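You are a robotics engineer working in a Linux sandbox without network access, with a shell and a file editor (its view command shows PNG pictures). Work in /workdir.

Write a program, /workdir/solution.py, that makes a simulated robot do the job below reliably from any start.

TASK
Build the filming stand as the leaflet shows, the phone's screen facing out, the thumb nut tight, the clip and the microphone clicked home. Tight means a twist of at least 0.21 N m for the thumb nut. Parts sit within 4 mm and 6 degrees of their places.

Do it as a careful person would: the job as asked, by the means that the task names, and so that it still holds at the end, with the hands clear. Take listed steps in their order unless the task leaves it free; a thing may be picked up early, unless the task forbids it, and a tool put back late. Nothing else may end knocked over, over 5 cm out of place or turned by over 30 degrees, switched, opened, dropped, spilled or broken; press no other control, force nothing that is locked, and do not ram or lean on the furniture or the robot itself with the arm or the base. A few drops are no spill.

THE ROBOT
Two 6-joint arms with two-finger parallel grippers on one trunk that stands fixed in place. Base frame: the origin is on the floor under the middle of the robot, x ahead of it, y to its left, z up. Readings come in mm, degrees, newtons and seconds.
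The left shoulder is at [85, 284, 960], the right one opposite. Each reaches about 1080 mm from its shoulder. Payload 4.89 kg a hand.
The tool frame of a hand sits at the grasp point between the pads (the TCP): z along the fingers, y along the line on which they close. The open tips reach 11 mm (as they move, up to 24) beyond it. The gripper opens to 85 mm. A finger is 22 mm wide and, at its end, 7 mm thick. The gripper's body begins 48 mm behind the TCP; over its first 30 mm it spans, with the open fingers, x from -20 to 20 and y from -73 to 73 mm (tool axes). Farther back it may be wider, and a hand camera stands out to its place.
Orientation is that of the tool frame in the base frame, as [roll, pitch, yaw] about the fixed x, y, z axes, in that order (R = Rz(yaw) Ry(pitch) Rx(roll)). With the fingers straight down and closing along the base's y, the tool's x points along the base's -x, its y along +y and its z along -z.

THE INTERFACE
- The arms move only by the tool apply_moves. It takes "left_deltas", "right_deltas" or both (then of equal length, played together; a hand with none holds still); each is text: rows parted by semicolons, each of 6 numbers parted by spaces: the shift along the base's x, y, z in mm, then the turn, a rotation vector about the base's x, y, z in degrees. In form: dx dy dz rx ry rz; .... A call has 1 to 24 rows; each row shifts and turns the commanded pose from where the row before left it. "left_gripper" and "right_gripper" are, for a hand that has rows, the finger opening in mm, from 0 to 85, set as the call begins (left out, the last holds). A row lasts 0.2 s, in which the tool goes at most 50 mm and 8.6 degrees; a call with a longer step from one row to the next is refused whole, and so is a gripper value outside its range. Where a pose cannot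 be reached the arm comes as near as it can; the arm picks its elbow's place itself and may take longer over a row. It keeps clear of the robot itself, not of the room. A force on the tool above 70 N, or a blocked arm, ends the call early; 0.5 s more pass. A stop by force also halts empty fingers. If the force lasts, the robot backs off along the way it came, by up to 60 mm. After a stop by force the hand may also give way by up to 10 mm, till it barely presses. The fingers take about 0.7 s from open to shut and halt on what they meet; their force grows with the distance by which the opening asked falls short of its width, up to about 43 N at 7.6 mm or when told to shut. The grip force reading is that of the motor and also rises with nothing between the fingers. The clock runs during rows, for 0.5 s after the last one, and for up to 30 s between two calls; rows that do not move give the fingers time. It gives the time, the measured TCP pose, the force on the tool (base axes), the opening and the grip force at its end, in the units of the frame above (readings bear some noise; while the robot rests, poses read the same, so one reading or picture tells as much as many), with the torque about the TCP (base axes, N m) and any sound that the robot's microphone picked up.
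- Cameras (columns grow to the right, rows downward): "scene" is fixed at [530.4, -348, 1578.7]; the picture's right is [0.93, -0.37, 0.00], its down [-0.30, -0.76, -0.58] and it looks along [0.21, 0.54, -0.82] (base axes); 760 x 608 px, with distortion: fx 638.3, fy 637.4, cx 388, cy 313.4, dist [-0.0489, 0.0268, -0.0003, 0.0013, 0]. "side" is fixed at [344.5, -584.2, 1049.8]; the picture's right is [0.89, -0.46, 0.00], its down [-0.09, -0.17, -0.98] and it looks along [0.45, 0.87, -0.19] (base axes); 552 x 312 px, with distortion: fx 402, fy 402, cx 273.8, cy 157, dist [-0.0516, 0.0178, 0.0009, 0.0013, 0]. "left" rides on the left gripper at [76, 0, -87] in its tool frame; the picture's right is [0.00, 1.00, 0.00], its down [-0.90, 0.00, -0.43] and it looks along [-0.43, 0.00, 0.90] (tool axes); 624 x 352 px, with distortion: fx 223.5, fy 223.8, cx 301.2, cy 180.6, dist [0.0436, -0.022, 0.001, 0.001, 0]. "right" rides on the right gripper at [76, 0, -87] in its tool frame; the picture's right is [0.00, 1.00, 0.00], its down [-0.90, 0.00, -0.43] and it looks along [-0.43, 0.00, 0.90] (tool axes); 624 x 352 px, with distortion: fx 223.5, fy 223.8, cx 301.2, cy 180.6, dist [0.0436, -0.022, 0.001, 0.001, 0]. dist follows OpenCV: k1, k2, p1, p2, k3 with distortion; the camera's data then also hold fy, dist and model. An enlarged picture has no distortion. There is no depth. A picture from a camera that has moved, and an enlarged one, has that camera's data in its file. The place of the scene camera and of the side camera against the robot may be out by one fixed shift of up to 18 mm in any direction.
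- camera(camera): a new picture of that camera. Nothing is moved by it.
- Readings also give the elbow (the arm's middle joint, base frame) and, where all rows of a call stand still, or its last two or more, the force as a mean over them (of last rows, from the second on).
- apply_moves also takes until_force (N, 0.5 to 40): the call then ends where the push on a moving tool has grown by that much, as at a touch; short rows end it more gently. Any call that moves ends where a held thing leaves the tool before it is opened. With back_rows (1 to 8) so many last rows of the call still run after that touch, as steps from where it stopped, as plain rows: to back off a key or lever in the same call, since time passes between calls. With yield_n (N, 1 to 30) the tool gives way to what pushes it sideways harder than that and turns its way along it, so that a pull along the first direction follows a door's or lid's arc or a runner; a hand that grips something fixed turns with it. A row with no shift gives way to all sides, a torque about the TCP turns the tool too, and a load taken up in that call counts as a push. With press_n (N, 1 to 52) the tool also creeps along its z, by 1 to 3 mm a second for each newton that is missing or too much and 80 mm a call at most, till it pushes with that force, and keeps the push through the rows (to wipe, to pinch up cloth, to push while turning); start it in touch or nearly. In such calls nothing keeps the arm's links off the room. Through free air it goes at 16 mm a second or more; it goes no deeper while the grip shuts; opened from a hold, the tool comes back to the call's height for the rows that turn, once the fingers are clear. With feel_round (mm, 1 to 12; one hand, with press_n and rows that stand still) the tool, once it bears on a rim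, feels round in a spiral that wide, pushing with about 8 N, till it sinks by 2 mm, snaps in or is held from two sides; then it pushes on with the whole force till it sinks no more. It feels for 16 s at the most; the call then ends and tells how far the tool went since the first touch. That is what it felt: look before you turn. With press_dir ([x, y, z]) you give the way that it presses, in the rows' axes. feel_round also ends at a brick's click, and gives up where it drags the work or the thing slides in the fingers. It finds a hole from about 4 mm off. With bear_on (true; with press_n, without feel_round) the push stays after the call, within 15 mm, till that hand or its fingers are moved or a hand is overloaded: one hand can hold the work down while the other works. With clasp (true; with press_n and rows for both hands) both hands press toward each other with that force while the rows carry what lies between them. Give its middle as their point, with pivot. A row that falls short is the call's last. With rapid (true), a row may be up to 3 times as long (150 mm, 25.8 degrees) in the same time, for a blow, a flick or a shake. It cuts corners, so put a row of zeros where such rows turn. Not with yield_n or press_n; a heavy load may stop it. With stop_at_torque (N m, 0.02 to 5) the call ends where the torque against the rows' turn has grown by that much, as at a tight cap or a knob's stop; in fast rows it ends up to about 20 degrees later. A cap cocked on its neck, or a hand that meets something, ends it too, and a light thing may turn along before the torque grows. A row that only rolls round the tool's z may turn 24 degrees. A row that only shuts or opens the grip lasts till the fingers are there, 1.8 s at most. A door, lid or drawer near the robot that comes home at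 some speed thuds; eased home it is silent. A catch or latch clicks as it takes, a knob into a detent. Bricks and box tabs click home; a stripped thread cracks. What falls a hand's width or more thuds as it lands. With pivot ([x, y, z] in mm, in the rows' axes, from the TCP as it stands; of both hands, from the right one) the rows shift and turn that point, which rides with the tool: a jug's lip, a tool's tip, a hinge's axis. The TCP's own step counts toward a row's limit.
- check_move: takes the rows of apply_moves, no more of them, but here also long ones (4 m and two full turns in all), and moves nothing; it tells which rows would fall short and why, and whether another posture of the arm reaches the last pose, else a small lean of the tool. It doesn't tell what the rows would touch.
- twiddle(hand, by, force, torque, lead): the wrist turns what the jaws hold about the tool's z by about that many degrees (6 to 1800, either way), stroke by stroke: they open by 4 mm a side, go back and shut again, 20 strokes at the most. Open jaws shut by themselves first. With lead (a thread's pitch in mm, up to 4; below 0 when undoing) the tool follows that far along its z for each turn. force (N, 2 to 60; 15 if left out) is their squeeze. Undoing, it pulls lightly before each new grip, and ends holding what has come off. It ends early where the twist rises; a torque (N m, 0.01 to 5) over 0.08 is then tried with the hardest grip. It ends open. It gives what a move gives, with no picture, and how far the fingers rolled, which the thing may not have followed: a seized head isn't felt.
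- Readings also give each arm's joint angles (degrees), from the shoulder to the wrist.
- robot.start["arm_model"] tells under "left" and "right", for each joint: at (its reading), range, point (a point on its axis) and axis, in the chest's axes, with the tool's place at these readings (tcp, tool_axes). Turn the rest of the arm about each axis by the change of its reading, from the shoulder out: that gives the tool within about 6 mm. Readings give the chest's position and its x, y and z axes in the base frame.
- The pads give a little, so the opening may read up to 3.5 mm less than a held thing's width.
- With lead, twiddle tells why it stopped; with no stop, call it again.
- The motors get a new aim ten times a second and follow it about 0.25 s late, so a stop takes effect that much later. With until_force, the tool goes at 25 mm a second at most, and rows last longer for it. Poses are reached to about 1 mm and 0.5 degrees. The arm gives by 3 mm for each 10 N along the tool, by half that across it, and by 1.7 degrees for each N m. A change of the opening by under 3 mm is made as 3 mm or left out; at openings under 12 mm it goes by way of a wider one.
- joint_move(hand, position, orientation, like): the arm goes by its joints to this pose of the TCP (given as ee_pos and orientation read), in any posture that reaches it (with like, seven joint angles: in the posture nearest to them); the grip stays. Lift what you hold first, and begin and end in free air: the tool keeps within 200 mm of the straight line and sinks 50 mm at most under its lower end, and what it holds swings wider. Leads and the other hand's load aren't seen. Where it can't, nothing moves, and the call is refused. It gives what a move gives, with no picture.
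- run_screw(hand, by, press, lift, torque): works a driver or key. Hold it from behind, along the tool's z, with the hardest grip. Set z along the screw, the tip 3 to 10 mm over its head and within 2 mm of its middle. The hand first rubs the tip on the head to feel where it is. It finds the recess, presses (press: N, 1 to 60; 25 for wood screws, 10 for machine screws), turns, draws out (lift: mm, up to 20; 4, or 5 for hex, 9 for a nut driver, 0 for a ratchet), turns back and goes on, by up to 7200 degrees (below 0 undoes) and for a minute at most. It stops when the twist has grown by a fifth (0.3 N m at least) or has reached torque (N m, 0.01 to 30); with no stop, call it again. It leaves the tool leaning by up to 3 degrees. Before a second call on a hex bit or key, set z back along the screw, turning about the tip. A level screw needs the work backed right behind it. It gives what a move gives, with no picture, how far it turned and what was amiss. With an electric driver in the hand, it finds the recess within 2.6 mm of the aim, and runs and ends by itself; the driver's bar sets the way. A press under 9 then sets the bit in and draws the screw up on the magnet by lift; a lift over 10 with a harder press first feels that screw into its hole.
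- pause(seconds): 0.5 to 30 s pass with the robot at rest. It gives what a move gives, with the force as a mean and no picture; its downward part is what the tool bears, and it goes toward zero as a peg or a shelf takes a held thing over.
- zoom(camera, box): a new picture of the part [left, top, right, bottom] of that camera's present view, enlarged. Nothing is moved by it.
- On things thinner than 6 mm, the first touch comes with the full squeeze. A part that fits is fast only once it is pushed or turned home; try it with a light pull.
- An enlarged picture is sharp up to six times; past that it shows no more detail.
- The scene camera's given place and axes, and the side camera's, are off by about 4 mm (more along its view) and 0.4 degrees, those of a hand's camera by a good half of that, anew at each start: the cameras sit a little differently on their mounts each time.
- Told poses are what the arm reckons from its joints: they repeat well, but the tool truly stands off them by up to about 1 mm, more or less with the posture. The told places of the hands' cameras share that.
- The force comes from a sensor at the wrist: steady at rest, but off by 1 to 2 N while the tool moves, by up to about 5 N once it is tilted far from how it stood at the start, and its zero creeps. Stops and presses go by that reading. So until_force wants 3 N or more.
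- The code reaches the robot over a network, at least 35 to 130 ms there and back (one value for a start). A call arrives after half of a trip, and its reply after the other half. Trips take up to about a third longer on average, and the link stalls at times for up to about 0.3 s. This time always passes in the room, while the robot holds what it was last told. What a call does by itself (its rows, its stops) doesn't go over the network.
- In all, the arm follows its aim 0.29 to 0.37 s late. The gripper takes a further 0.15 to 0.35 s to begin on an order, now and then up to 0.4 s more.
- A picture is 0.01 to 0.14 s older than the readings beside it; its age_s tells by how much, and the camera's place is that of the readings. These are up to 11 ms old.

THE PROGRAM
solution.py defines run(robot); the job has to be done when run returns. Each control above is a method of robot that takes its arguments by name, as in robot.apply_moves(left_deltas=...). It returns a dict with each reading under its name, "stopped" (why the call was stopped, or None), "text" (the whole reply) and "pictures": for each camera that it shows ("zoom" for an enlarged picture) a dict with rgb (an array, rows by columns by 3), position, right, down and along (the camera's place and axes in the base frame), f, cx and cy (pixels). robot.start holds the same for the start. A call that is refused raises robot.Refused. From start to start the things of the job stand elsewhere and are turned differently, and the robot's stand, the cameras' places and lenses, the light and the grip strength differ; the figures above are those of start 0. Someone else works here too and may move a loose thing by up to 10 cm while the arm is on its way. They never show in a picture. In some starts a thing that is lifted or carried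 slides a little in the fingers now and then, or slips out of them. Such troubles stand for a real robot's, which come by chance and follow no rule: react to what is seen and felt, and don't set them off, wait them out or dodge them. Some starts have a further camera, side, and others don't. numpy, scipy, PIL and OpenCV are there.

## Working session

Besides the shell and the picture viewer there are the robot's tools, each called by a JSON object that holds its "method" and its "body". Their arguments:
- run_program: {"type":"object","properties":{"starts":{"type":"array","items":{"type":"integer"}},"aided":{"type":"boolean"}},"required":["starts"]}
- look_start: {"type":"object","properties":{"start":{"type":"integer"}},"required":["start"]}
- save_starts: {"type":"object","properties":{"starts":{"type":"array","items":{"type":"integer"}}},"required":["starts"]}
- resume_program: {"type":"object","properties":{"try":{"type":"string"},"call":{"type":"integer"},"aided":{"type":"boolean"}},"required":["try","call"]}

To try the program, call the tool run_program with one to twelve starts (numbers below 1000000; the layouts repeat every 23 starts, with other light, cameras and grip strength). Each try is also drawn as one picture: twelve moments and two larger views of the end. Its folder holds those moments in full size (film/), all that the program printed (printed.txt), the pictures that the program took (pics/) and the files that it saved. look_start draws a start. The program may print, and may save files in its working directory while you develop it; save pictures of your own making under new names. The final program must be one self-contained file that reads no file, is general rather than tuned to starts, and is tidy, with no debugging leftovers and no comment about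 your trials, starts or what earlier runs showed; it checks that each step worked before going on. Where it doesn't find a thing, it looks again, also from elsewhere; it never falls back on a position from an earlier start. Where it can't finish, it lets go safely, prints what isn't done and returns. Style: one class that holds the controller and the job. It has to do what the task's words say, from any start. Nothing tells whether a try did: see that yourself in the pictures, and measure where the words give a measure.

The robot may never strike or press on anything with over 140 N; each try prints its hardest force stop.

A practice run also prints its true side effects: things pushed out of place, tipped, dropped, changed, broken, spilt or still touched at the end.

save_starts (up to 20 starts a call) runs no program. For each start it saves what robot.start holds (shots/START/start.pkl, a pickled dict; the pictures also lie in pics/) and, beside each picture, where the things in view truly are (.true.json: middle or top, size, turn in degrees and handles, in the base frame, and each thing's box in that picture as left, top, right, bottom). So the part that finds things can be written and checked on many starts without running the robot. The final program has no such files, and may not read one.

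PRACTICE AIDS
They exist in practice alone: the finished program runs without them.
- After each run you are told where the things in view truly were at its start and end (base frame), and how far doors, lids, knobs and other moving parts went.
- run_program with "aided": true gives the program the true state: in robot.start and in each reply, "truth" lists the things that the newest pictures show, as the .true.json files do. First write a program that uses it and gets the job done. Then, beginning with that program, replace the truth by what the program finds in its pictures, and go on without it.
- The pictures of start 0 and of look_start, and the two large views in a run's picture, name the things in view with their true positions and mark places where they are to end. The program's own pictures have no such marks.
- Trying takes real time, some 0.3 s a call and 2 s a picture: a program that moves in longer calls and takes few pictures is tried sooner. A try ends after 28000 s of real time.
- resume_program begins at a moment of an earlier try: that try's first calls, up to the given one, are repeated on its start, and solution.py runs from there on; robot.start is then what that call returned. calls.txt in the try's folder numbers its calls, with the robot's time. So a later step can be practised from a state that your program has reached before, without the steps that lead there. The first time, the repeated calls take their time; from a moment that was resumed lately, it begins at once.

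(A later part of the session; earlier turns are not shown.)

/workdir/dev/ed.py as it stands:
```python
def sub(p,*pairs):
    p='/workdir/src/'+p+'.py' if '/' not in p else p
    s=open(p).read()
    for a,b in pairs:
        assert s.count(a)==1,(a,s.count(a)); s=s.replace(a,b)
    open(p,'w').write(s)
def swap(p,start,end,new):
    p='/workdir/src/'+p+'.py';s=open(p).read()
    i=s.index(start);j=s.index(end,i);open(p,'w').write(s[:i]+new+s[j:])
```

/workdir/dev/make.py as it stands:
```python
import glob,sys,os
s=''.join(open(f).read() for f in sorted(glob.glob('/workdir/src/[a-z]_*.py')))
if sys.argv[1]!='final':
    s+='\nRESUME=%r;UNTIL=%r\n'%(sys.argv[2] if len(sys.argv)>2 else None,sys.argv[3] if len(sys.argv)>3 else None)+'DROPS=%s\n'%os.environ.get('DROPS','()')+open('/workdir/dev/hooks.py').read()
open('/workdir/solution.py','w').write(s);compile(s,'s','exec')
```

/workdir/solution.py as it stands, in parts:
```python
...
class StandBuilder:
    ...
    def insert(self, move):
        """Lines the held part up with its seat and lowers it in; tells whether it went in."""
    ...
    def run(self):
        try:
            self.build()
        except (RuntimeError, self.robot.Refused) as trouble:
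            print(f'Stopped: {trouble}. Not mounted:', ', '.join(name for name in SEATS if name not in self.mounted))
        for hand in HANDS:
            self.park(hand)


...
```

View /workdir/runs/032_start83/film.png

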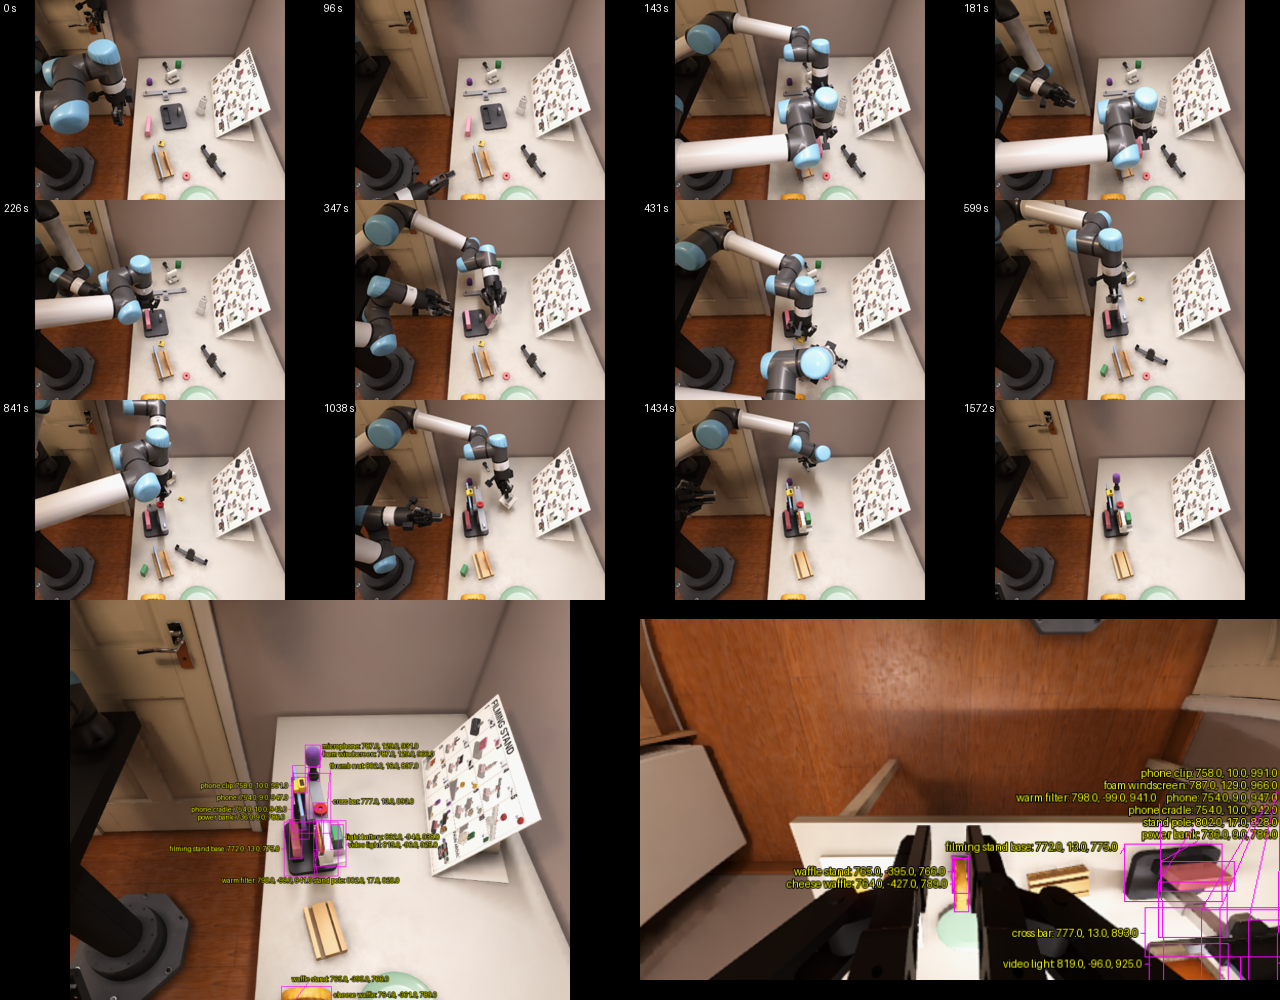

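```bash
cd /workdir && ls runs/032_start83/film && cat src/d_fit.py
```

```text
00_0s.png
01_96s.png
02_143s.png
03_181s.png
04_226s.png
05_347s.png
06_431s.png
07_599s.png
08_841s.png
09_1038s.png
10_1434s.png
11_1572s.png


# ---------------------------------------------------------------- fitting models to pictures

def make_view(source, picture, camera, centres, radii, things):
    """A picture with its camera's pose, the things known then and the depth of the robot in it.

    The picture is smoothed and kept in hundredths of a grey level.
    """
    tone = cv2.GaussianBlur(picture['rgb'] * np.uint16(100), (7, 7), 0.8)
    view = SimpleNamespace(
        source=source, tone=tone, camera=camera, f=picture['f'], centre=np.array([picture['cx'], picture['cy']]),
        size=np.array(tone.shape[1::-1]), cover=np.full(tone.shape[:2], 60000, np.uint16), things=things, maps={},
        white=None)
    rays, angles = centres - camera[:3, 3], np.radians(np.arange(0, 360, 30))[:, None]
    across = unit(np.cross(rays, camera[:3, 1] + 0.01))[:, None]
    rims = np.cos(angles) * across + np.sin(angles) * np.cross(unit(rays)[:, None], across)
    pixels, depths = project(view, centres[:, None] + (1.05 * radii[:, None, None] + 2) * rims)
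    for i in np.argsort(-depths.mean(1)):
        if np.linalg.norm(rays[i]) > radii[i] and depths[i].max() > 20:
            cv2.fillConvexPoly(view.cover, contour(pixels[i]), float(depths[i].mean()))
    return view


def contour(pixels):
    return cv2.convexHull(pixels.clip(-3e4, 3e4).round().astype(np.int32))


def project(view, points):
    """Pixels and depths of points given in the robot's frame."""
    local = place(inverse(view.camera), points)
    depth = np.maximum(local[..., 2], 1.0)
    return view.centre + view.f * local[..., :2] / depth[..., None], depth


def picture_spots(lens, local):
    """Where points in a camera's frame lie in its plain picture, as fractions of the picture's size."""
    flat = local[..., :2] / local[..., 2:].clip(1)
    square = (flat ** 2).sum(-1, keepdims=True).clip(None, 2.5)
    pixels = flat * (1 + square * (lens['dist'][0] + square * lens['dist'][1])) * lens['f'] + (lens['cx'], lens['cy'])
    return pixels / lens['rgb'].shape[1::-1]


def sample(image, pixels):
    """Values of an image at the nearest pixels."""
    return image[(pixels[..., 1] + 0.5).clip(0, image.shape[0] - 1).astype(int),
                 (pixels[..., 0] + 0.5).clip(0, image.shape[1] - 1).astype(int)]


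def tone_at(view, pixels):
    return sample(view.tone, pixels) / np.float32(100)


def unblocked(points, eye, things):
    """Which points none of the named things hides from the eye."""
    seen = np.ones(len(points), bool)
    for name, pose in things.items():
        back = inverse(pose)
        seen[seen] = ~hidden(SHAPES[name], place(back, points[seen]), place(back, eye), -0.3)
    return seen


def without(things, *names):
    return {name: pose for name, pose in things.items() if name not in names}


def in_sight(view, points):
    """Which points lie in the picture and aren't hidden by the robot."""
    pixels, depth = project(view, points)
    return ((pixels > 3) & (pixels < view.size - 4)).all(-1) & (depth < sample(view.cover, pixels))


def edge_candidates(item, pose, view, reach):
    """The picture's edges within reach (mm) of each visible sample of a guess's edges."""
    shape, eye = item.shape, view.camera[:3, 3]
    index = visible(shape, place(inverse(pose), eye))
    points = place(pose, shape.point[index])
    pixels, depth = project(view, points)
    along = project(view, points + shape.tangent[index] @ pose[:3, :3].T)[0] - pixels
    keep = in_sight(view, points) & (np.linalg.norm(along, axis=1) > 0.25 * view.f / depth)
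    keep[keep] = unblocked(points[keep], eye, without(view.things, item.name))
    if keep.sum() < 5:
        return None
    index, pixels, along, scale = index[keep], pixels[keep], unit(along[keep]), view.f / depth[keep]
    normal = along[:, ::-1] * [1, -1]
    half = int(np.clip(reach * np.median(scale), 3, 45)) + 2
    steps = np.arange(-half, half + 1)
    profile = 0
    for aside in (-2, 0, 2):
        line = ((pixels + aside * along)[:, None] + steps[:, None] * normal[:, None]).astype(np.float32)
        profile += cv2.remap(view.tone, line[..., 0], line[..., 1], cv2.INTER_CUBIC,
                             borderMode=cv2.BORDER_REPLICATE) / np.float32(300)
    slope = np.sqrt(((profile[:, 2:] - profile[:, :-2]) ** 2).mean(2)) / 2
    before, here, after = slope[:, :-2], slope[:, 1:-1], slope[:, 2:]
    contrast = here / (profile[:, 2:-2].mean(2) + 25)
    peaks = np.where((here > before) & (here >= after), contrast, 0)
    offset = steps[2:-2] + 0.5 * (before - after) / np.minimum(before - 2 * here + after, -1e-9)
    best = np.argsort(-peaks, axis=1)[:, :6]
    peaks, offset = np.take_along_axis(peaks, best, 1), np.take_along_axis(offset, best, 1)
    floor = 0.008 + 2.0 * np.percentile(contrast, 25)
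    strength = peaks ** 3 / (peaks ** 3 + floor ** 3) * (peaks / peaks[:, :1].clip(1e-6)) ** 0.3
    return SimpleNamespace(view=view, points=shape.point[index], length=shape.weight[index], normal=normal,
                           scale=scale, strength=strength,
                           found=(pixels * normal).sum(1)[:, None] + offset.clip(-half, half))


def edge_pull(match, in_camera, blur):
    """Per sample: gap to its edge (mm), its weight and the way (camera frame) that closes it."""
    view, local = match.view, place(in_camera, match.points)
    flat = local[:, :2] / local[:, 2:]
    gaps = (match.found - ((view.centre + view.f * flat) * match.normal).sum(1)[:, None])
    gaps /= match.scale[:, None]
    likely = match.strength * np.exp(-0.5 * (gaps / np.maximum(blur, 0.7 / match.scale[:, None])) ** 2)
    total = likely.sum(1)
    share = match.length / max(match.length.sum(), 40) * total / (total + 0.25)
    return SimpleNamespace(gap=(likely * gaps).sum(1) / (total + 1e-9), local=local, support=likely.max(1),
                           way=np.c_[match.normal, -(match.normal * flat).sum(1)],
                           weight=share / (0.04 ** 2 + (0.08 / match.scale) ** 2))


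def level_frame(name, pose):
    """The frame at a part's middle whose z axis is upright and whose y axis goes the way of the part's."""
    return shift(*place(pose, SHAPES[name].middle)) @ turn('z', np.degrees(np.arctan2(-pose[0, 1], pose[1, 1])))


def guess(name, pose, spread, views, pivot=None, shape=None):
    """A pose to be refined in some views.

    spread: how far it may be off, as shifts along and turns about the axes of the frame
    pivot (by default the part's level frame).
    """
    pivot = level_frame(name, pose) if pivot is None else pivot
    return SimpleNamespace(name=name, shape=shape or SHAPES[name], first=rigid(pose), pose=pose, spread=spread,
                           views=views, pivot=rigid(pivot), support=0.0, seen=0.0)


def fit(guesses, mounts=None, reach=2.5):
    """Moves the guesses till their models' edges lie on those in their views.

    mounts tells for each camera how far its pose may be off; the errors found are returned.
    Each guess gets its pose, the number of edge samples in sight and the share of them that the pictures support.
    """
    sources = sorted({view.source for item in guesses for view in item.views})
    spreads = [item.spread for item in guesses] + [(mounts or {}).get(s, [1e-4] * 6) for s in sources]
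    prior = np.concatenate(spreads, dtype=float) ** -2
    state = np.zeros((len(spreads), 6))
    errors = {source: np.eye(4) for source in sources}

    def in_camera(item, view):
        return inverse(view.camera @ errors[view.source]) @ item.pose

    for span in (reach, min(reach, 1.2)):
        matches = [(i, edge_candidates(item, view.camera @ in_camera(item, view), view, span + 0.5))
                   for i, item in enumerate(guesses) for view in item.views]
        for blur in np.geomspace(span / 2, 0.2, 9):
            normal, pull, tally = np.diag(prior), -prior * state.ravel(), np.zeros((len(guesses), 2))
            for i, match in matches:
                if match is None:
                    continue
                item, view = guesses[i], match.view
                edge = edge_pull(match, in_camera(item, view), blur)
                to_pivot = inverse(item.pivot) @ view.camera @ errors[view.source]
                way = edge.way @ to_pivot[:3, :3].T
                slope = np.c_[way, np.radians(np.cross(place(to_pivot, edge.local) - state[i, :3], way)),
                              -edge.way, -np.radians(np.cross(edge.local, edge.way))]
                columns = np.r_[6 * i + np.arange(6), 6 * (len(guesses) + sources.index(view.source)) + np.arange(6)]
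                normal[np.ix_(columns, columns)] += slope.T @ (slope * edge.weight[:, None])
                pull[columns] += slope.T @ (edge.weight * edge.gap)
                tally[i] += edge.support @ match.length, match.length.sum()
            state += np.linalg.solve(normal, pull).reshape(-1, 6)
            errors = dict(zip(sources, map(from_twist, state[len(guesses):])))
            for item, change, (supported, seen) in zip(guesses, state, tally):
                item.pose = item.pivot @ from_twist(change) @ inverse(item.pivot) @ item.first
                item.support, item.seen = supported / max(seen, 1), seen
    return errors


def stitch(tiles):
    """One picture from overlapping enlargements of the four quarters of a view."""
    f = np.mean([tile['f'] for tile in tiles])
    spans = np.array([[-tile['cx'], -tile['cy'], tile['rgb'].shape[1] - tile['cx'] - 1,
                       tile['rgb'].shape[0] - tile['cy'] - 1] for tile in tiles])
    spans *= np.array([f / tile['f'] for tile in tiles])[:, None]
    low = np.sort(spans[:, :2], axis=0)[1]
    size = tuple((np.sort(spans[:, 2:], axis=0)[-2] - low).astype(int))
    total, weights = np.zeros((*size[::-1], 3), np.float32), np.zeros((*size[::-1], 1), np.float32)
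    for tile, span in zip(tiles, spans):
        warp = np.c_[np.eye(2) * f / tile['f'], span[:2] - low]
        ramp = np.outer(*(np.bartlett(n) + 1e-3 for n in tile['rgb'].shape[:2])).astype(np.float32) ** 4
        weight = cv2.warpAffine(ramp, warp, size)[..., None] + 1e-30
        total += weight * cv2.warpAffine(tile['rgb'], warp, size, flags=cv2.INTER_CUBIC,
                                         borderMode=cv2.BORDER_REPLICATE)
        weights += weight
    total /= weights
    return dict(rgb=cv2.convertScaleAbs(total), f=f, cx=-low[0], cy=-low[1])
```

```bash
cd /workdir && python - <<'EOF'
import sys; sys.path.insert(0,'dev')
from ed import *
sub('z_job',("except (RuntimeError, self.robot.Refused) as trouble:","except (RuntimeError, ValueError, self.robot.Refused) as trouble:"))
EOF
python dev/make.py final && OMP_NUM_THREADS=1 python -c "import solution; print('imports ok')" && (python -m pyflakes solution.py 2>/dev/null; true) && md5sum solution.py && cp solution.py /tmp/final_v1.py && tail -14 solution.py && python -c "
import random
random.seed(5)
print([23*random.randrange(20,40000)+r for r in (7,8,9,10,11,13,15,16,17,18,21,2)])"
```

```text
imports ok
4b56875162f11f29fe51fb4e669421de  solution.py
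                        self.bring(part, early=True)
            self.bring(name)

    def run(self):
        try:
            self.build()
        except (RuntimeError, ValueError, self.robot.Refused) as trouble:
            print(f'Stopped: {trouble}. Not mounted:', ', '.join(name for name in SEATS if name not in self.mounted))
        for hand in HANDS:
            self.park(hand)


def run(robot):
    StandBuilder(robot).run()
[385487, 540876, 799397, 44170, 702316, 375856, 78629, 236893, 171114, 560873, 707501, 372119]
```

{"method": "run_program", "body": {"starts": [385487,540876,799397,44170,702316,375856,78629,236893,171114,560873,707501,372119]}}

```text
start 385487: the program ran to its end; ended at 910 s after 455 calls; force stops 0; side effects: none; picture: runs/033_start385487/film.png
truly, at the start (base frame, mm): filming stand base middle [612.0, -630.0, 775.0], turned 162.0 degrees; power bank middle [346.0, -636.0, 770.0], turned 170.0 degrees; stand pole middle [544.0, -435.0, 812.0], turned 137.0 degrees; cross bar middle [656.0, -436.0, 757.0], turned -43.0 degrees; phone cradle middle [494.0, -787.0, 794.0], turned 40.0 degrees; phone middle [389.0, -741.0, 781.0], turned -121.0 degrees; video light middle [729.0, -316.0, 777.0], turned -101.0 degrees; light battery middle [807.0, -441.0, 768.0], turned -38.0 degrees; warm filter middle [422.0, -761.0, 777.0], turned -121.0 degrees; foam windscreen middle [848.0, -390.0, 763.0], turned -110.0 degrees; thumb nut middle [433.0, -539.0, 748.0], turned -17.0 degrees; phone clip middle [510.0, -515.0, 748.0], turned -30.0 degrees; microphone middle [888.0, -233.0, 752.0], turned 178.0 degrees; slotted wooden rest middle [406.0, -751.0, 751.0], turned -121.0 degrees; door lever middle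 [609.0, 200.0, 1021.0], turned to -0.0 degrees (shut 0.0, open 40.0); cheese waffle middle [214.0, -796.0, 789.0]
truly, at the end (base frame, mm): filming stand base middle [612.0, -630.0, 775.0], turned 162.0 degrees; power bank middle [623.0, -596.0, 786.0], turned -18.0 degrees; stand pole middle [602.0, -659.0, 828.0], turned 162.0 degrees; cross bar middle [610.0, -635.0, 893.0], turned 162.0 degrees; phone cradle middle [617.0, -613.0, 942.0], turned 162.0 degrees; phone middle [618.0, -613.0, 947.0], turned 162.0 degrees; video light middle [494.0, -626.0, 925.0], turned 162.0 degrees; light battery middle [490.0, -639.0, 938.0], turned 162.0 degrees; warm filter middle [500.0, -607.0, 941.0], turned 162.0 degrees; foam windscreen middle [711.0, -694.0, 966.0], turned 144.0 degrees; thumb nut middle [602.0, -658.0, 896.0], turned -76.0 degrees; phone clip middle [616.0, -616.0, 991.0], turned 162.0 degrees; microphone middle [711.0, -693.0, 930.0], turned -96.0 degrees; door middle [404.0, 404.0, 999.0], turned to 0.0 degrees (shut 0.0, open 100.0); door lever middle [609.0, 200.0, 1021.0], turned to -0.0 degrees (shut 0.0, open 40.0)
truly, parts that move: door lever turns from 0 (shut) to 40 (open) degrees: -0 at the start, -0 to -0 on the way, -0 at the end; door turns from 0 (shut) to 100 (open) degrees: 0 at the start, 0 to 0 on the way, 0 at the end

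start 540876: the program ran to its end; ended at 1078 s after 577 calls; force stops 0; side effects: none; picture: runs/033_start540876/film.png
truly, at the start (base frame, mm): filming stand base middle [902.0, 109.0, 775.0], turned -91.0 degrees; power bank middle [883.0, -51.0, 770.0], turned -53.0 degrees; stand pole middle [1035.0, 119.0, 812.0], turned -158.0 degrees; cross bar middle [889.0, 260.0, 757.0], turned 0.0 degrees; phone cradle middle [1001.0, -167.0, 794.0], turned 166.0 degrees; phone middle [749.0, -142.0, 781.0], turned -77.0 degrees; video light middle [779.0, 363.0, 777.0], turned 139.0 degrees; light battery middle [1074.0, 487.0, 768.0], turned -167.0 degrees; warm filter middle [786.0, -133.0, 777.0], turned -77.0 degrees; foam windscreen middle [913.0, 484.0, 763.0], turned -54.0 degrees; thumb nut middle [762.0, 19.0, 748.0], turned 2.0 degrees; phone clip middle [697.0, 342.0, 748.0], turned -96.0 degrees; microphone middle [714.0, 481.0, 752.0], turned 155.0 degrees; door lever middle [339.0, 672.0, 1021.0], turned to -0.0 degrees (shut 0.0, open 40.0); slotted wooden rest middle [768.0, -138.0, 751.0], turned -77.0 degrees; cheese waffle middle [764.0, -311.0, 789.0]
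truly, at the end (base frame, mm): filming stand base middle [821.0, 128.0, 775.0], turned -91.0 degrees; power bank middle [785.0, 129.0, 786.0], turned -91.0 degrees; stand pole middle [850.0, 127.0, 828.0], turned 89.0 degrees; cross bar middle [826.0, 127.0, 893.0], turned -91.0 degrees; phone cradle middle [802.0, 128.0, 942.0], turned -91.0 degrees; phone middle [803.0, 127.0, 947.0], turned -91.0 degrees; video light middle [850.0, 13.0, 925.0], turned -91.0 degrees; light battery middle [864.0, 13.0, 938.0], turned -91.0 degrees; warm filter middle [829.0, 12.0, 941.0], turned -91.0 degrees; foam windscreen middle [853.0, 241.0, 966.0], turned 116.0 degrees; thumb nut middle [850.0, 127.0, 896.0], turned -47.0 degrees; phone clip middle [806.0, 127.0, 991.0], turned -91.0 degrees; microphone middle [853.0, 240.0, 930.0], turned -167.0 degrees; door lever middle [339.0, 672.0, 1021.0], turned to -0.0 degrees (shut 0.0, open 40.0); cheese waffle middle [764.0, -377.0, 789.0]; cheese waffle middle [764.0, -311.0, 789.0]
truly, parts that move: door lever turns from 0 (shut) to 40 (open) degrees: -0 at the start, -0 to -0 on the way, -0 at the end

start 799397: the program ran to its end; ended at 1013 s after 550 calls; force stops 0; side effects: none; picture: runs/033_start799397/film.png
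truly, at the start (base frame, mm): filming stand base middle [646.0, -382.0, 775.0], turned -138.0 degrees; power bank middle [443.0, -499.0, 770.0], turned 123.0 degrees; stand pole middle [1032.0, -226.0, 812.0], turned 25.0 degrees; cross bar middle [860.0, -339.0, 757.0], turned 141.0 degrees; phone cradle middle [678.0, -659.0, 794.0], turned 64.0 degrees; phone middle [486.0, -592.0, 781.0], turned -128.0 degrees; video light middle [946.0, -63.0, 777.0], turned 168.0 degrees; light battery middle [698.0, -506.0, 768.0], turned -173.0 degrees; warm filter middle [516.0, -616.0, 777.0], turned -128.0 degrees; foam windscreen middle [911.0, -198.0, 763.0], turned -60.0 degrees; thumb nut middle [833.0, -481.0, 748.0], turned -131.0 degrees; phone clip middle [543.0, -344.0, 748.0], turned 75.0 degrees; microphone middle [749.0, -422.0, 752.0], turned -156.0 degrees; slotted wooden rest middle [502.0, -604.0, 751.0], turned -128.0 degrees; cheese waffle middle [356.0, -654.0, 789.0]; door lever middle [750.0, 342.0, 1021.0], turned to -0.0 degrees (shut 0.0, open 40.0)
truly, at the end (base frame, mm): filming stand base middle [646.0, -382.0, 775.0], turned -138.0 degrees; power bank middle [622.0, -356.0, 786.0], turned 42.0 degrees; stand pole middle [666.0, -405.0, 828.0], turned 43.0 degrees; cross bar middle [649.0, -386.0, 893.0], turned -138.0 degrees; phone cradle middle [633.0, -369.0, 942.0], turned -138.0 degrees; phone middle [633.0, -369.0, 947.0], turned -138.0 degrees; video light middle [582.0, -482.0, 925.0], turned -138.0 degrees; light battery middle [592.0, -492.0, 938.0], turned 42.0 degrees; warm filter middle [569.0, -466.0, 941.0], turned -138.0 degrees; foam windscreen middle [751.0, -328.0, 966.0], turned -3.0 degrees; thumb nut middle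 [666.0, -404.0, 896.0], turned 148.0 degrees; phone clip middle [636.0, -372.0, 991.0], turned -138.0 degrees; microphone middle [751.0, -329.0, 930.0], turned -41.0 degrees; door middle [546.0, 546.0, 999.0], turned to 0.0 degrees (shut 0.0, open 100.0)
truly, parts that move: door lever turns from 0 (shut) to 40 (open) degrees: -0 at the start, -0 to -0 on the way, -0 at the end; door turns from 0 (shut) to 100 (open) degrees: 0 at the start, 0 to 0 on the way, 0 at the end

start 44170: the program ran to its end; ended at 900 s after 461 calls; force stops 0; side effects: none; picture: runs/033_start44170/film.png
truly, at the start (base frame, mm): filming stand base middle [515.0, -587.0, 775.0], turned 131.0 degrees; power bank middle [514.0, -849.0, 770.0], turned 31.0 degrees; stand pole middle [901.0, -409.0, 812.0], turned 81.0 degrees; cross bar middle [648.0, -427.0, 757.0], turned -15.0 degrees; phone cradle middle [465.0, -804.0, 794.0], turned -143.0 degrees; phone middle [369.0, -746.0, 781.0], turned -131.0 degrees; video light middle [926.0, -263.0, 777.0], turned 141.0 degrees; light battery middle [815.0, -552.0, 768.0], turned -152.0 degrees; warm filter middle [398.0, -771.0, 777.0], turned -131.0 degrees; foam windscreen middle [854.0, -349.0, 763.0], turned -89.0 degrees; thumb nut middle [372.0, -651.0, 748.0], turned 82.0 degrees; phone clip middle [696.0, -715.0, 748.0], turned -9.0 degrees; microphone middle [792.0, -160.0, 752.0], turned 66.0 degrees; cheese waffle middle [168.0, -842.0, 789.0]; door lever middle [609.0, 200.0, 1021.0], turned to -0.0 degrees (shut 0.0, open 40.0); cheese waffle middle [214.0, -796.0, 789.0]
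truly, at the end (base frame, mm): filming stand base middle [515.0, -587.0, 775.0], turned 131.0 degrees; power bank middle [542.0, -564.0, 786.0], turned -49.0 degrees; stand pole middle [492.0, -606.0, 828.0], turned -49.0 degrees; cross bar middle [511.0, -590.0, 893.0], turned 131.0 degrees; phone cradle middle [528.0, -574.0, 942.0], turned 131.0 degrees; phone middle [528.0, -574.0, 947.0], turned 131.0 degrees; video light middle [415.0, -522.0, 925.0], turned 131.0 degrees; light battery middle [405.0, -531.0, 938.0], turned 131.0 degrees; warm filter middle [431.0, -508.0, 941.0], turned -49.0 degrees; foam windscreen middle [568.0, -691.0, 966.0], turned -64.0 degrees; thumb nut middle [492.0, -606.0, 896.0], turned 138.0 degrees; phone clip middle [526.0, -577.0, 991.0], turned 132.0 degrees; microphone middle [567.0, -692.0, 930.0], turned -94.0 degrees; door middle [404.0, 404.0, 999.0], turned to 0.0 degrees (shut 0.0, open 100.0); door lever middle [609.0, 200.0, 1021.0], turned to -0.0 degrees (shut 0.0, open 40.0); slotted wooden rest middle [384.0, -759.0, 751.0], turned -131.0 degrees
truly, parts that move: door lever turns from 0 (shut) to 40 (open) degrees: -0 at the start, -0 to -0 on the way, -0 at the end; door turns from 0 (shut) to 100 (open) degrees: 0 at the start, 0 to 0 on the way, 0 at the end

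start 702316: the program ran to its end; ended at 1355 s after 615 calls; force stops 0; side effects: none; picture: runs/033_start702316/film.png
truly, at the start (base frame, mm): filming stand base middle [865.0, 64.0, 775.0], turned -93.0 degrees; power bank middle [1012.0, 110.0, 770.0], turned 81.0 degrees; stand pole middle [797.0, 470.0, 812.0], turned 84.0 degrees; cross bar middle [859.0, 241.0, 757.0], turned 174.0 degrees; phone cradle middle [962.0, -119.0, 794.0], turned -99.0 degrees; phone middle [788.0, -172.0, 781.0], turned -75.0 degrees; video light middle [939.0, 392.0, 777.0], turned -121.0 degrees; light battery middle [859.0, 433.0, 768.0], turned 37.0 degrees; warm filter middle [825.0, -162.0, 777.0], turned -75.0 degrees; foam windscreen middle [717.0, 455.0, 763.0], turned -58.0 degrees; thumb nut middle [1017.0, 27.0, 748.0], turned -176.0 degrees; phone clip middle [757.0, 392.0, 748.0], turned -115.0 degrees; microphone middle [851.0, 348.0, 752.0], turned -84.0 degrees; door lever middle [339.0, 672.0, 1021.0], turned to -0.0 degrees (shut 0.0, open 40.0); slotted wooden rest middle [807.0, -167.0, 751.0], turned -75.0 degrees; cheese waffle middle [764.0, -311.0, 789.0]
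truly, at the end (base frame, mm): filming stand base middle [824.0, 86.0, 775.0], turned -105.0 degrees; power bank middle [790.0, 96.0, 786.0], turned -106.0 degrees; stand pole middle [853.0, 78.0, 828.0], turned -105.0 degrees; cross bar middle [829.0, 85.0, 893.0], turned -106.0 degrees; phone cradle middle [806.0, 92.0, 942.0], turned -106.0 degrees; phone middle [805.0, 91.0, 947.0], turned -106.0 degrees; video light middle [928.0, 485.0, 767.0], turned -135.0 degrees; light battery middle [824.0, 462.0, 750.0], turned 53.0 degrees; warm filter middle [825.0, -162.0, 777.0], turned -75.0 degrees; foam windscreen middle [717.0, 455.0, 763.0], turned -58.0 degrees; thumb nut middle [852.0, 78.0, 897.0], turned -34.0 degrees; phone clip middle [809.0, 91.0, 991.0], turned -106.0 degrees; microphone middle [851.0, 348.0, 752.0], turned -84.0 degrees; door lever middle [339.0, 672.0, 1021.0], turned to -0.0 degrees (shut 0.0, open 40.0); cheese waffle middle [764.0, -377.0, 789.0]; cheese waffle middle [764.0, -311.0, 789.0]
truly, parts that move: door lever turns from 0 (shut) to 40 (open) degrees: -0 at the start, -0 to -0 on the way, -0 at the end
Stopped: the light would not go on. Not mounted: light, battery, filter, mic, foam

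start 375856: the program ran to its end; ended at 1090 s after 553 calls; force stops 0; side effects: none; picture: runs/033_start375856/film.png
truly, at the start (base frame, mm): filming stand base middle [903.0, 94.0, 775.0], turned 32.0 degrees; power bank middle [711.0, -216.0, 770.0], turned -74.0 degrees; stand pole middle [755.0, 553.0, 812.0], turned -31.0 degrees; cross bar middle [793.0, 251.0, 757.0], turned 0.0 degrees; phone cradle middle [894.0, -117.0, 794.0], turned -93.0 degrees; phone middle [779.0, -146.0, 781.0], turned -81.0 degrees; video light middle [787.0, 388.0, 777.0], turned 137.0 degrees; light battery middle [699.0, 89.0, 768.0], turned -80.0 degrees; warm filter middle [817.0, -140.0, 777.0], turned -81.0 degrees; foam windscreen middle [968.0, 448.0, 763.0], turned 22.0 degrees; thumb nut middle [1013.0, -95.0, 748.0], turned -75.0 degrees; phone clip middle [756.0, -39.0, 748.0], turned 159.0 degrees; microphone middle [897.0, 365.0, 752.0], turned 58.0 degrees; slotted wooden rest middle [799.0, -143.0, 751.0], turned -81.0 degrees; door lever middle [289.0, 672.0, 1021.0], turned to -0.0 degrees (shut 0.0, open 40.0); cheese waffle middle [714.0, -311.0, 789.0]
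truly, at the end (base frame, mm): filming stand base middle [884.0, 95.0, 775.0], turned 32.0 degrees; power bank middle [903.0, 65.0, 786.0], turned 32.0 degrees; stand pole middle [868.0, 120.0, 828.0], turned -148.0 degrees; cross bar middle [882.0, 99.0, 893.0], turned 32.0 degrees; phone cradle middle [894.0, 79.0, 942.0], turned 32.0 degrees; phone middle [894.0, 79.0, 947.0], turned 32.0 degrees; video light middle [965.0, 181.0, 925.0], turned 32.0 degrees; light battery middle [957.0, 193.0, 938.0], turned -148.0 degrees; warm filter middle [977.0, 164.0, 941.0], turned 32.0 degrees; foam windscreen middle [771.0, 60.0, 966.0], turned -57.0 degrees; thumb nut middle [869.0, 120.0, 897.0], turned 47.0 degrees; phone clip middle [893.0, 82.0, 991.0], turned 32.0 degrees; microphone middle [772.0, 60.0, 931.0], turned -178.0 degrees; cheese waffle middle [714.0, -377.0, 789.0]; cheese waffle middle [714.0, -311.0, 789.0]; door lever middle [289.0, 672.0, 1021.0], turned to -0.0 degrees (shut 0.0, open 40.0)
truly, parts that move: door lever turns from 0 (shut) to 40 (open) degrees: -0 at the start, -0 to -0 on the way, -0 at the end

start 78629: the program ran to its end; ended at 1201 s after 611 calls; force stops 0; side effects: none; picture: runs/033_start78629/film.png
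truly, at the start (base frame, mm): filming stand base middle [870.0, 102.0, 775.0], turned -85.0 degrees; power bank middle [700.0, -194.0, 770.0], turned -148.0 degrees; stand pole middle [1008.0, 131.0, 812.0], turned -98.0 degrees; cross bar middle [854.0, 276.0, 757.0], turned -3.0 degrees; phone cradle middle [1019.0, -107.0, 794.0], turned 85.0 degrees; phone middle [782.0, -142.0, 781.0], turned -86.0 degrees; video light middle [831.0, 487.0, 777.0], turned -14.0 degrees; light battery middle [750.0, 191.0, 768.0], turned -101.0 degrees; warm filter middle [820.0, -139.0, 777.0], turned -86.0 degrees; foam windscreen middle [733.0, 398.0, 763.0], turned -165.0 degrees; thumb nut middle [1006.0, 62.0, 748.0], turned 79.0 degrees; phone clip middle [797.0, -25.0, 748.0], turned -151.0 degrees; microphone middle [939.0, 370.0, 752.0], turned 5.0 degrees; door lever middle [339.0, 672.0, 1021.0], turned to -0.0 degrees (shut 0.0, open 40.0); slotted wooden rest middle [801.0, -140.0, 751.0], turned -86.0 degrees; cheese waffle middle [764.0, -311.0, 789.0]
truly, at the end (base frame, mm): filming stand base middle [830.0, 102.0, 775.0], turned -97.0 degrees; power bank middle [794.0, 106.0, 786.0], turned 83.0 degrees; stand pole middle [860.0, 98.0, 828.0], turned -96.0 degrees; cross bar middle [835.0, 101.0, 893.0], turned -97.0 degrees; phone cradle middle [812.0, 103.0, 942.0], turned -97.0 degrees; phone middle [812.0, 102.0, 947.0], turned -97.0 degrees; video light middle [848.0, -16.0, 925.0], turned -97.0 degrees; light battery middle [862.0, -17.0, 938.0], turned -97.0 degrees; warm filter middle [827.0, -14.0, 941.0], turned -97.0 degrees; foam windscreen middle [874.0, 211.0, 966.0], turned 141.0 degrees; thumb nut middle [859.0, 98.0, 897.0], turned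 -56.0 degrees; phone clip middle [815.0, 103.0, 991.0], turned -97.0 degrees; microphone middle [873.0, 211.0, 931.0], turned 121.0 degrees; door lever middle [339.0, 672.0, 1021.0], turned to -0.0 degrees (shut 0.0, open 40.0); cheese waffle middle [764.0, -377.0, 789.0]; cheese waffle middle [764.0, -311.0, 789.0]
truly, parts that move: door lever turns from 0 (shut) to 40 (open) degrees: -0 at the start, -0 to -0 on the way, -0 at the end

start 236893: the program ran to its end; ended at 1239 s after 502 calls; force stops 0; side effects: fs cradle on the floor; picture: runs/033_start236893/film.png
truly, at the start (base frame, mm): filming stand base middle [899.0, 22.0, 775.0], turned -8.0 degrees; power bank middle [682.0, -34.0, 770.0], turned 93.0 degrees; stand pole middle [912.0, 444.0, 812.0], turned -120.0 degrees; cross bar middle [818.0, 198.0, 757.0], turned -5.0 degrees; phone cradle middle [878.0, -178.0, 794.0], turned -72.0 degrees; phone middle [761.0, -200.0, 781.0], turned -96.0 degrees; video light middle [690.0, 469.0, 777.0], turned -85.0 degrees; light battery middle [693.0, 59.0, 768.0], turned -165.0 degrees; warm filter middle [799.0, -204.0, 777.0], turned -96.0 degrees; foam windscreen middle [914.0, 294.0, 763.0], turned -170.0 degrees; thumb nut middle [737.0, -69.0, 748.0], turned 77.0 degrees; phone clip middle [769.0, 311.0, 748.0], turned -178.0 degrees; microphone middle [796.0, 405.0, 752.0], turned 69.0 degrees; slotted wooden rest middle [781.0, -202.0, 751.0], turned -96.0 degrees
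truly, at the end (base frame, mm): filming stand base middle [840.0, 54.0, 775.0], turned 42.0 degrees; power bank middle [864.0, 26.0, 786.0], turned -138.0 degrees; stand pole middle [820.0, 76.0, 828.0], turned -138.0 degrees; cross bar middle [837.0, 58.0, 893.0], turned 41.0 degrees; phone cradle middle [201.0, -1281.0, 14.0], turned 97.0 degrees; phone middle [761.0, -200.0, 781.0], turned -96.0 degrees; video light middle [712.0, 157.0, 777.0], turned 170.0 degrees; light battery middle [693.0, 59.0, 768.0], turned -165.0 degrees; warm filter middle [799.0, -204.0, 777.0], turned -96.0 degrees; foam windscreen middle [914.0, 294.0, 763.0], turned -170.0 degrees; thumb nut middle [820.0, 76.0, 896.0], turned 165.0 degrees; phone clip middle [769.0, 311.0, 748.0], turned -178.0 degrees; microphone middle [686.0, -134.0, 751.0], turned -43.0 degrees; cheese waffle middle [714.0, -427.0, 789.0]; cheese waffle middle [714.0, -361.0, 789.0]; slotted wooden rest middle [781.0, -202.0, 751.0], turned -96.0 degrees
Stopped: the cradle is nowhere to be seen. Not mounted: cradle, phone, clip, light, battery, filter, mic, foam

start 171114: the program ran to its end; ended at 1057 s after 561 calls; force stops 0; side effects: none; picture: runs/033_start171114/film.png
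truly, at the start (base frame, mm): filming stand base middle [891.0, 56.0, 775.0], turned 15.0 degrees; power bank middle [660.0, -38.0, 770.0], turned -58.0 degrees; stand pole middle [722.0, 122.0, 812.0], turned 7.0 degrees; cross bar middle [834.0, 260.0, 757.0], turned -160.0 degrees; phone cradle middle [875.0, -148.0, 794.0], turned -88.0 degrees; phone middle [747.0, -127.0, 781.0], turned -92.0 degrees; video light middle [1035.0, 403.0, 777.0], turned 120.0 degrees; light battery middle [678.0, 417.0, 768.0], turned 139.0 degrees; warm filter middle [785.0, -128.0, 777.0], turned -92.0 degrees; foam windscreen middle [844.0, 443.0, 763.0], turned -37.0 degrees; thumb nut middle [717.0, 50.0, 748.0], turned 98.0 degrees; phone clip middle [659.0, 195.0, 748.0], turned -154.0 degrees; microphone middle [709.0, 530.0, 752.0], turned 130.0 degrees; door lever middle [289.0, 672.0, 1021.0], turned to -0.0 degrees (shut 0.0, open 40.0); slotted wooden rest middle [767.0, -127.0, 751.0], turned -92.0 degrees; cheese waffle middle [714.0, -311.0, 789.0]
truly, at the end (base frame, mm): filming stand base middle [861.0, 86.0, 775.0], turned 27.0 degrees; power bank middle [878.0, 55.0, 786.0], turned 27.0 degrees; stand pole middle [848.0, 113.0, 828.0], turned 27.0 degrees; cross bar middle [859.0, 91.0, 893.0], turned 27.0 degrees; phone cradle middle [869.0, 70.0, 942.0], turned 27.0 degrees; phone middle [870.0, 70.0, 947.0], turned 27.0 degrees; video light middle [949.0, 166.0, 925.0], turned 27.0 degrees; light battery middle [942.0, 178.0, 938.0], turned 26.0 degrees; warm filter middle [958.0, 147.0, 941.0], turned 27.0 degrees; foam windscreen middle [745.0, 62.0, 966.0], turned -89.0 degrees; thumb nut middle [848.0, 113.0, 896.0], turned -72.0 degrees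; phone clip middle [867.0, 73.0, 992.0], turned 27.0 degrees; microphone middle [746.0, 62.0, 930.0], turned 170.0 degrees; door lever middle [289.0, 672.0, 1021.0], turned to -0.0 degrees (shut 0.0, open 40.0)
truly, parts that move: door lever turns from 0 (shut) to 40 (open) degrees: -0 at the start, -0 to -0 on the way, -0 at the end

start 560873: the program ran to its end; ended at 1155 s after 620 calls; force stops 0; side effects: none; picture: runs/033_start560873/film.png
truly, at the start (base frame, mm): filming stand base middle [829.0, 88.0, 775.0], turned -95.0 degrees; power bank middle [697.0, 81.0, 770.0], turned 106.0 degrees; stand pole middle [664.0, 166.0, 812.0], turned 19.0 degrees; cross bar middle [789.0, 247.0, 757.0], turned 1.0 degrees; phone cradle middle [943.0, 17.0, 794.0], turned 93.0 degrees; phone middle [749.0, -163.0, 781.0], turned -83.0 degrees; video light middle [710.0, 430.0, 777.0], turned -78.0 degrees; light battery middle [963.0, 273.0, 768.0], turned 151.0 degrees; warm filter middle [787.0, -158.0, 777.0], turned -83.0 degrees; foam windscreen middle [963.0, 515.0, 763.0], turned -73.0 degrees; thumb nut middle [973.0, -141.0, 748.0], turned 16.0 degrees; phone clip middle [816.0, 324.0, 748.0], turned 159.0 degrees; microphone middle [921.0, 376.0, 752.0], turned 8.0 degrees; door lever middle [289.0, 672.0, 1021.0], turned to -0.0 degrees (shut 0.0, open 40.0); slotted wooden rest middle [769.0, -160.0, 751.0], turned -83.0 degrees
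truly, at the end (base frame, mm): filming stand base middle [819.0, 89.0, 775.0], turned -120.0 degrees; power bank middle [788.0, 107.0, 786.0], turned 60.0 degrees; stand pole middle [844.0, 73.0, 828.0], turned -120.0 degrees; cross bar middle [823.0, 86.0, 893.0], turned -121.0 degrees; phone cradle middle [803.0, 98.0, 942.0], turned -121.0 degrees; phone middle [803.0, 97.0, 947.0], turned -120.0 degrees; video light middle [788.0, -26.0, 925.0], turned -120.0 degrees; light battery middle [800.0, -32.0, 938.0], turned -120.0 degrees; warm filter middle [770.0, -15.0, 941.0], turned -120.0 degrees; foam windscreen middle [903.0, 171.0, 966.0], turned -145.0 degrees; thumb nut middle [844.0, 73.0, 897.0], turned -15.0 degrees; phone clip middle [806.0, 96.0, 992.0], turned -120.0 degrees; microphone middle [902.0, 171.0, 931.0], turned 94.0 degrees; cheese waffle middle [714.0, -377.0, 789.0]; cheese waffle middle [714.0, -311.0, 789.0]; sausage patty middle [730.0, -507.0, 759.0], turned -90.0 degrees
truly, parts that move: door lever turns from 0 (shut) to 40 (open) degrees: -0 at the start, -0 to -0 on the way, -0 at the end

start 707501: the program ran to its end; ended at 1073 s after 567 calls; force stops 0; side effects: none; picture: runs/033_start707501/film.png
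truly, at the start (base frame, mm): filming stand base middle [886.0, 49.0, 775.0], turned 1.0 degrees; power bank middle [779.0, -184.0, 770.0], turned 2.0 degrees; stand pole middle [771.0, 395.0, 812.0], turned -2.0 degrees; cross bar middle [823.0, 225.0, 757.0], turned 9.0 degrees; phone cradle middle [976.0, -164.0, 794.0], turned -19.0 degrees; phone middle [688.0, -47.0, 781.0], turned -103.0 degrees; video light middle [720.0, 543.0, 777.0], turned -31.0 degrees; light battery middle [932.0, 434.0, 768.0], turned 164.0 degrees; warm filter middle [725.0, -56.0, 777.0], turned -103.0 degrees; foam windscreen middle [882.0, 514.0, 763.0], turned -135.0 degrees; thumb nut middle [709.0, 98.0, 748.0], turned 10.0 degrees; phone clip middle [790.0, 319.0, 748.0], turned 118.0 degrees; microphone middle [949.0, 356.0, 752.0], turned -121.0 degrees; door lever middle [289.0, 672.0, 1021.0], turned to -0.0 degrees (shut 0.0, open 40.0); slotted wooden rest middle [707.0, -51.0, 751.0], turned -103.0 degrees; cheese waffle middle [714.0, -311.0, 789.0]
truly, at the end (base frame, mm): filming stand base middle [865.0, 79.0, 775.0], turned 12.0 degrees; power bank middle [873.0, 44.0, 786.0], turned 12.0 degrees; stand pole middle [859.0, 108.0, 828.0], turned 12.0 degrees; cross bar middle [865.0, 84.0, 893.0], turned 12.0 degrees; phone cradle middle [870.0, 61.0, 942.0], turned 12.0 degrees; phone middle [871.0, 60.0, 947.0], turned 12.0 degrees; video light middle [971.0, 133.0, 924.0], turned 12.0 degrees; light battery middle [969.0, 147.0, 937.0], turned 12.0 degrees; warm filter middle [976.0, 112.0, 940.0], turned -168.0 degrees; foam windscreen middle [749.0, 84.0, 967.0], turned 148.0 degrees; thumb nut middle [860.0, 108.0, 897.0], turned 166.0 degrees; phone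 clip middle [870.0, 64.0, 991.0], turned 13.0 degrees; microphone middle [749.0, 84.0, 931.0], turned 177.0 degrees; door lever middle [289.0, 672.0, 1021.0], turned to -0.0 degrees (shut 0.0, open 40.0)
truly, parts that move: door lever turns from 0 (shut) to 40 (open) degrees: -0 at the start, -0 to -0 on the way, -0 at the end

start 372119: the program ran to its end; ended at 1087 s after 551 calls; force stops 0; side effects: none; picture: runs/033_start372119/film.png
truly, at the start (base frame, mm): filming stand base middle [606.0, -618.0, 775.0], turned -54.0 degrees; power bank middle [240.0, -689.0, 770.0], turned -164.0 degrees; stand pole middle [812.0, -227.0, 812.0], turned 75.0 degrees; cross bar middle [648.0, -419.0, 757.0], turned -46.0 degrees; phone cradle middle [523.0, -813.0, 794.0], turned -159.0 degrees; phone middle [398.0, -666.0, 781.0], turned -153.0 degrees; video light middle [762.0, -361.0, 777.0], turned -126.0 degrees; light battery middle [466.0, -531.0, 768.0], turned 144.0 degrees; warm filter middle [416.0, -700.0, 777.0], turned -153.0 degrees; foam windscreen middle [824.0, -476.0, 763.0], turned 179.0 degrees; thumb nut middle [309.0, -603.0, 748.0], turned -167.0 degrees; phone clip middle [678.0, -309.0, 748.0], turned 0.0 degrees; microphone middle [504.0, -445.0, 752.0], turned -85.0 degrees; door lever middle [609.0, 200.0, 1021.0], turned to -0.0 degrees (shut 0.0, open 40.0); cheese waffle middle [214.0, -796.0, 789.0]; green plate middle [318.0, -948.0, 749.0], turned -135.0 degrees
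truly, at the end (base frame, mm): filming stand base middle [606.0, -618.0, 775.0], turned -54.0 degrees; power bank middle [576.0, -638.0, 786.0], turned 126.0 degrees; stand pole middle [630.0, -600.0, 828.0], turned -54.0 degrees; cross bar middle [610.0, -615.0, 893.0], turned -55.0 degrees; phone cradle middle [591.0, -629.0, 942.0], turned -55.0 degrees; phone middle [591.0, -629.0, 947.0], turned -54.0 degrees; video light middle [697.0, -693.0, 925.0], turned -55.0 degrees; light battery middle [709.0, -685.0, 938.0], turned -55.0 degrees; warm filter middle [681.0, -705.0, 941.0], turned 125.0 degrees; foam windscreen middle [563.0, -508.0, 966.0], turned -173.0 degrees; thumb nut middle [630.0, -601.0, 897.0], turned -16.0 degrees; phone clip middle [594.0, -627.0, 991.0], turned -55.0 degrees; microphone middle [563.0, -508.0, 931.0], turned 15.0 degrees; door middle [404.0, 404.0, 999.0], turned to 0.0 degrees (shut 0.0, open 100.0); slotted wooden rest middle [407.0, -683.0, 751.0], turned -153.0 degrees; door lever middle [609.0, 200.0, 1021.0], turned to -0.0 degrees (shut 0.0, open 40.0)
truly, parts that move: door lever turns from 0 (shut) to 40 (open) degrees: -0 at the start, -0 to -0 on the way, -0 at the end; door turns from 0 (shut) to 100 (open) degrees: 0 at the start, 0 to 0 on the way, 0 at the end
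```

```bash
cd /workdir && ls runs/033_start702316 runs/033_start702316/pics | head -30; wc -l runs/033_start702316/calls.txt; head -5 runs/033_start702316/calls.txt | cut -c1-400; grep -n -i -E "stop|heard|left the" runs/033_start702316/calls.txt | cut -c1-200 | tail -40
```

```text
runs/033_start702316:
calls.txt
film
film.png
pics
printed.txt
solution.py

runs/033_start702316/pics:
000_left.json
000_left.png
000_right.json
000_right.png
000_scene.json
000_scene.png
000_side.json
000_side.png
001_zoom.json
001_zoom.png
002_zoom.json
002_zoom.png
003_zoom.json
003_zoom.png
004_zoom.json
004_zoom.png
005_zoom.json
005_zoom.png
006_zoom.json
006_zoom.png
007_zoom.json
615 runs/033_start702316/calls.txt
1 0.1 s zoom
2 0.2 s zoom
3 0.3 s zoom
4 0.4 s zoom
5 0.8 s zoom
```

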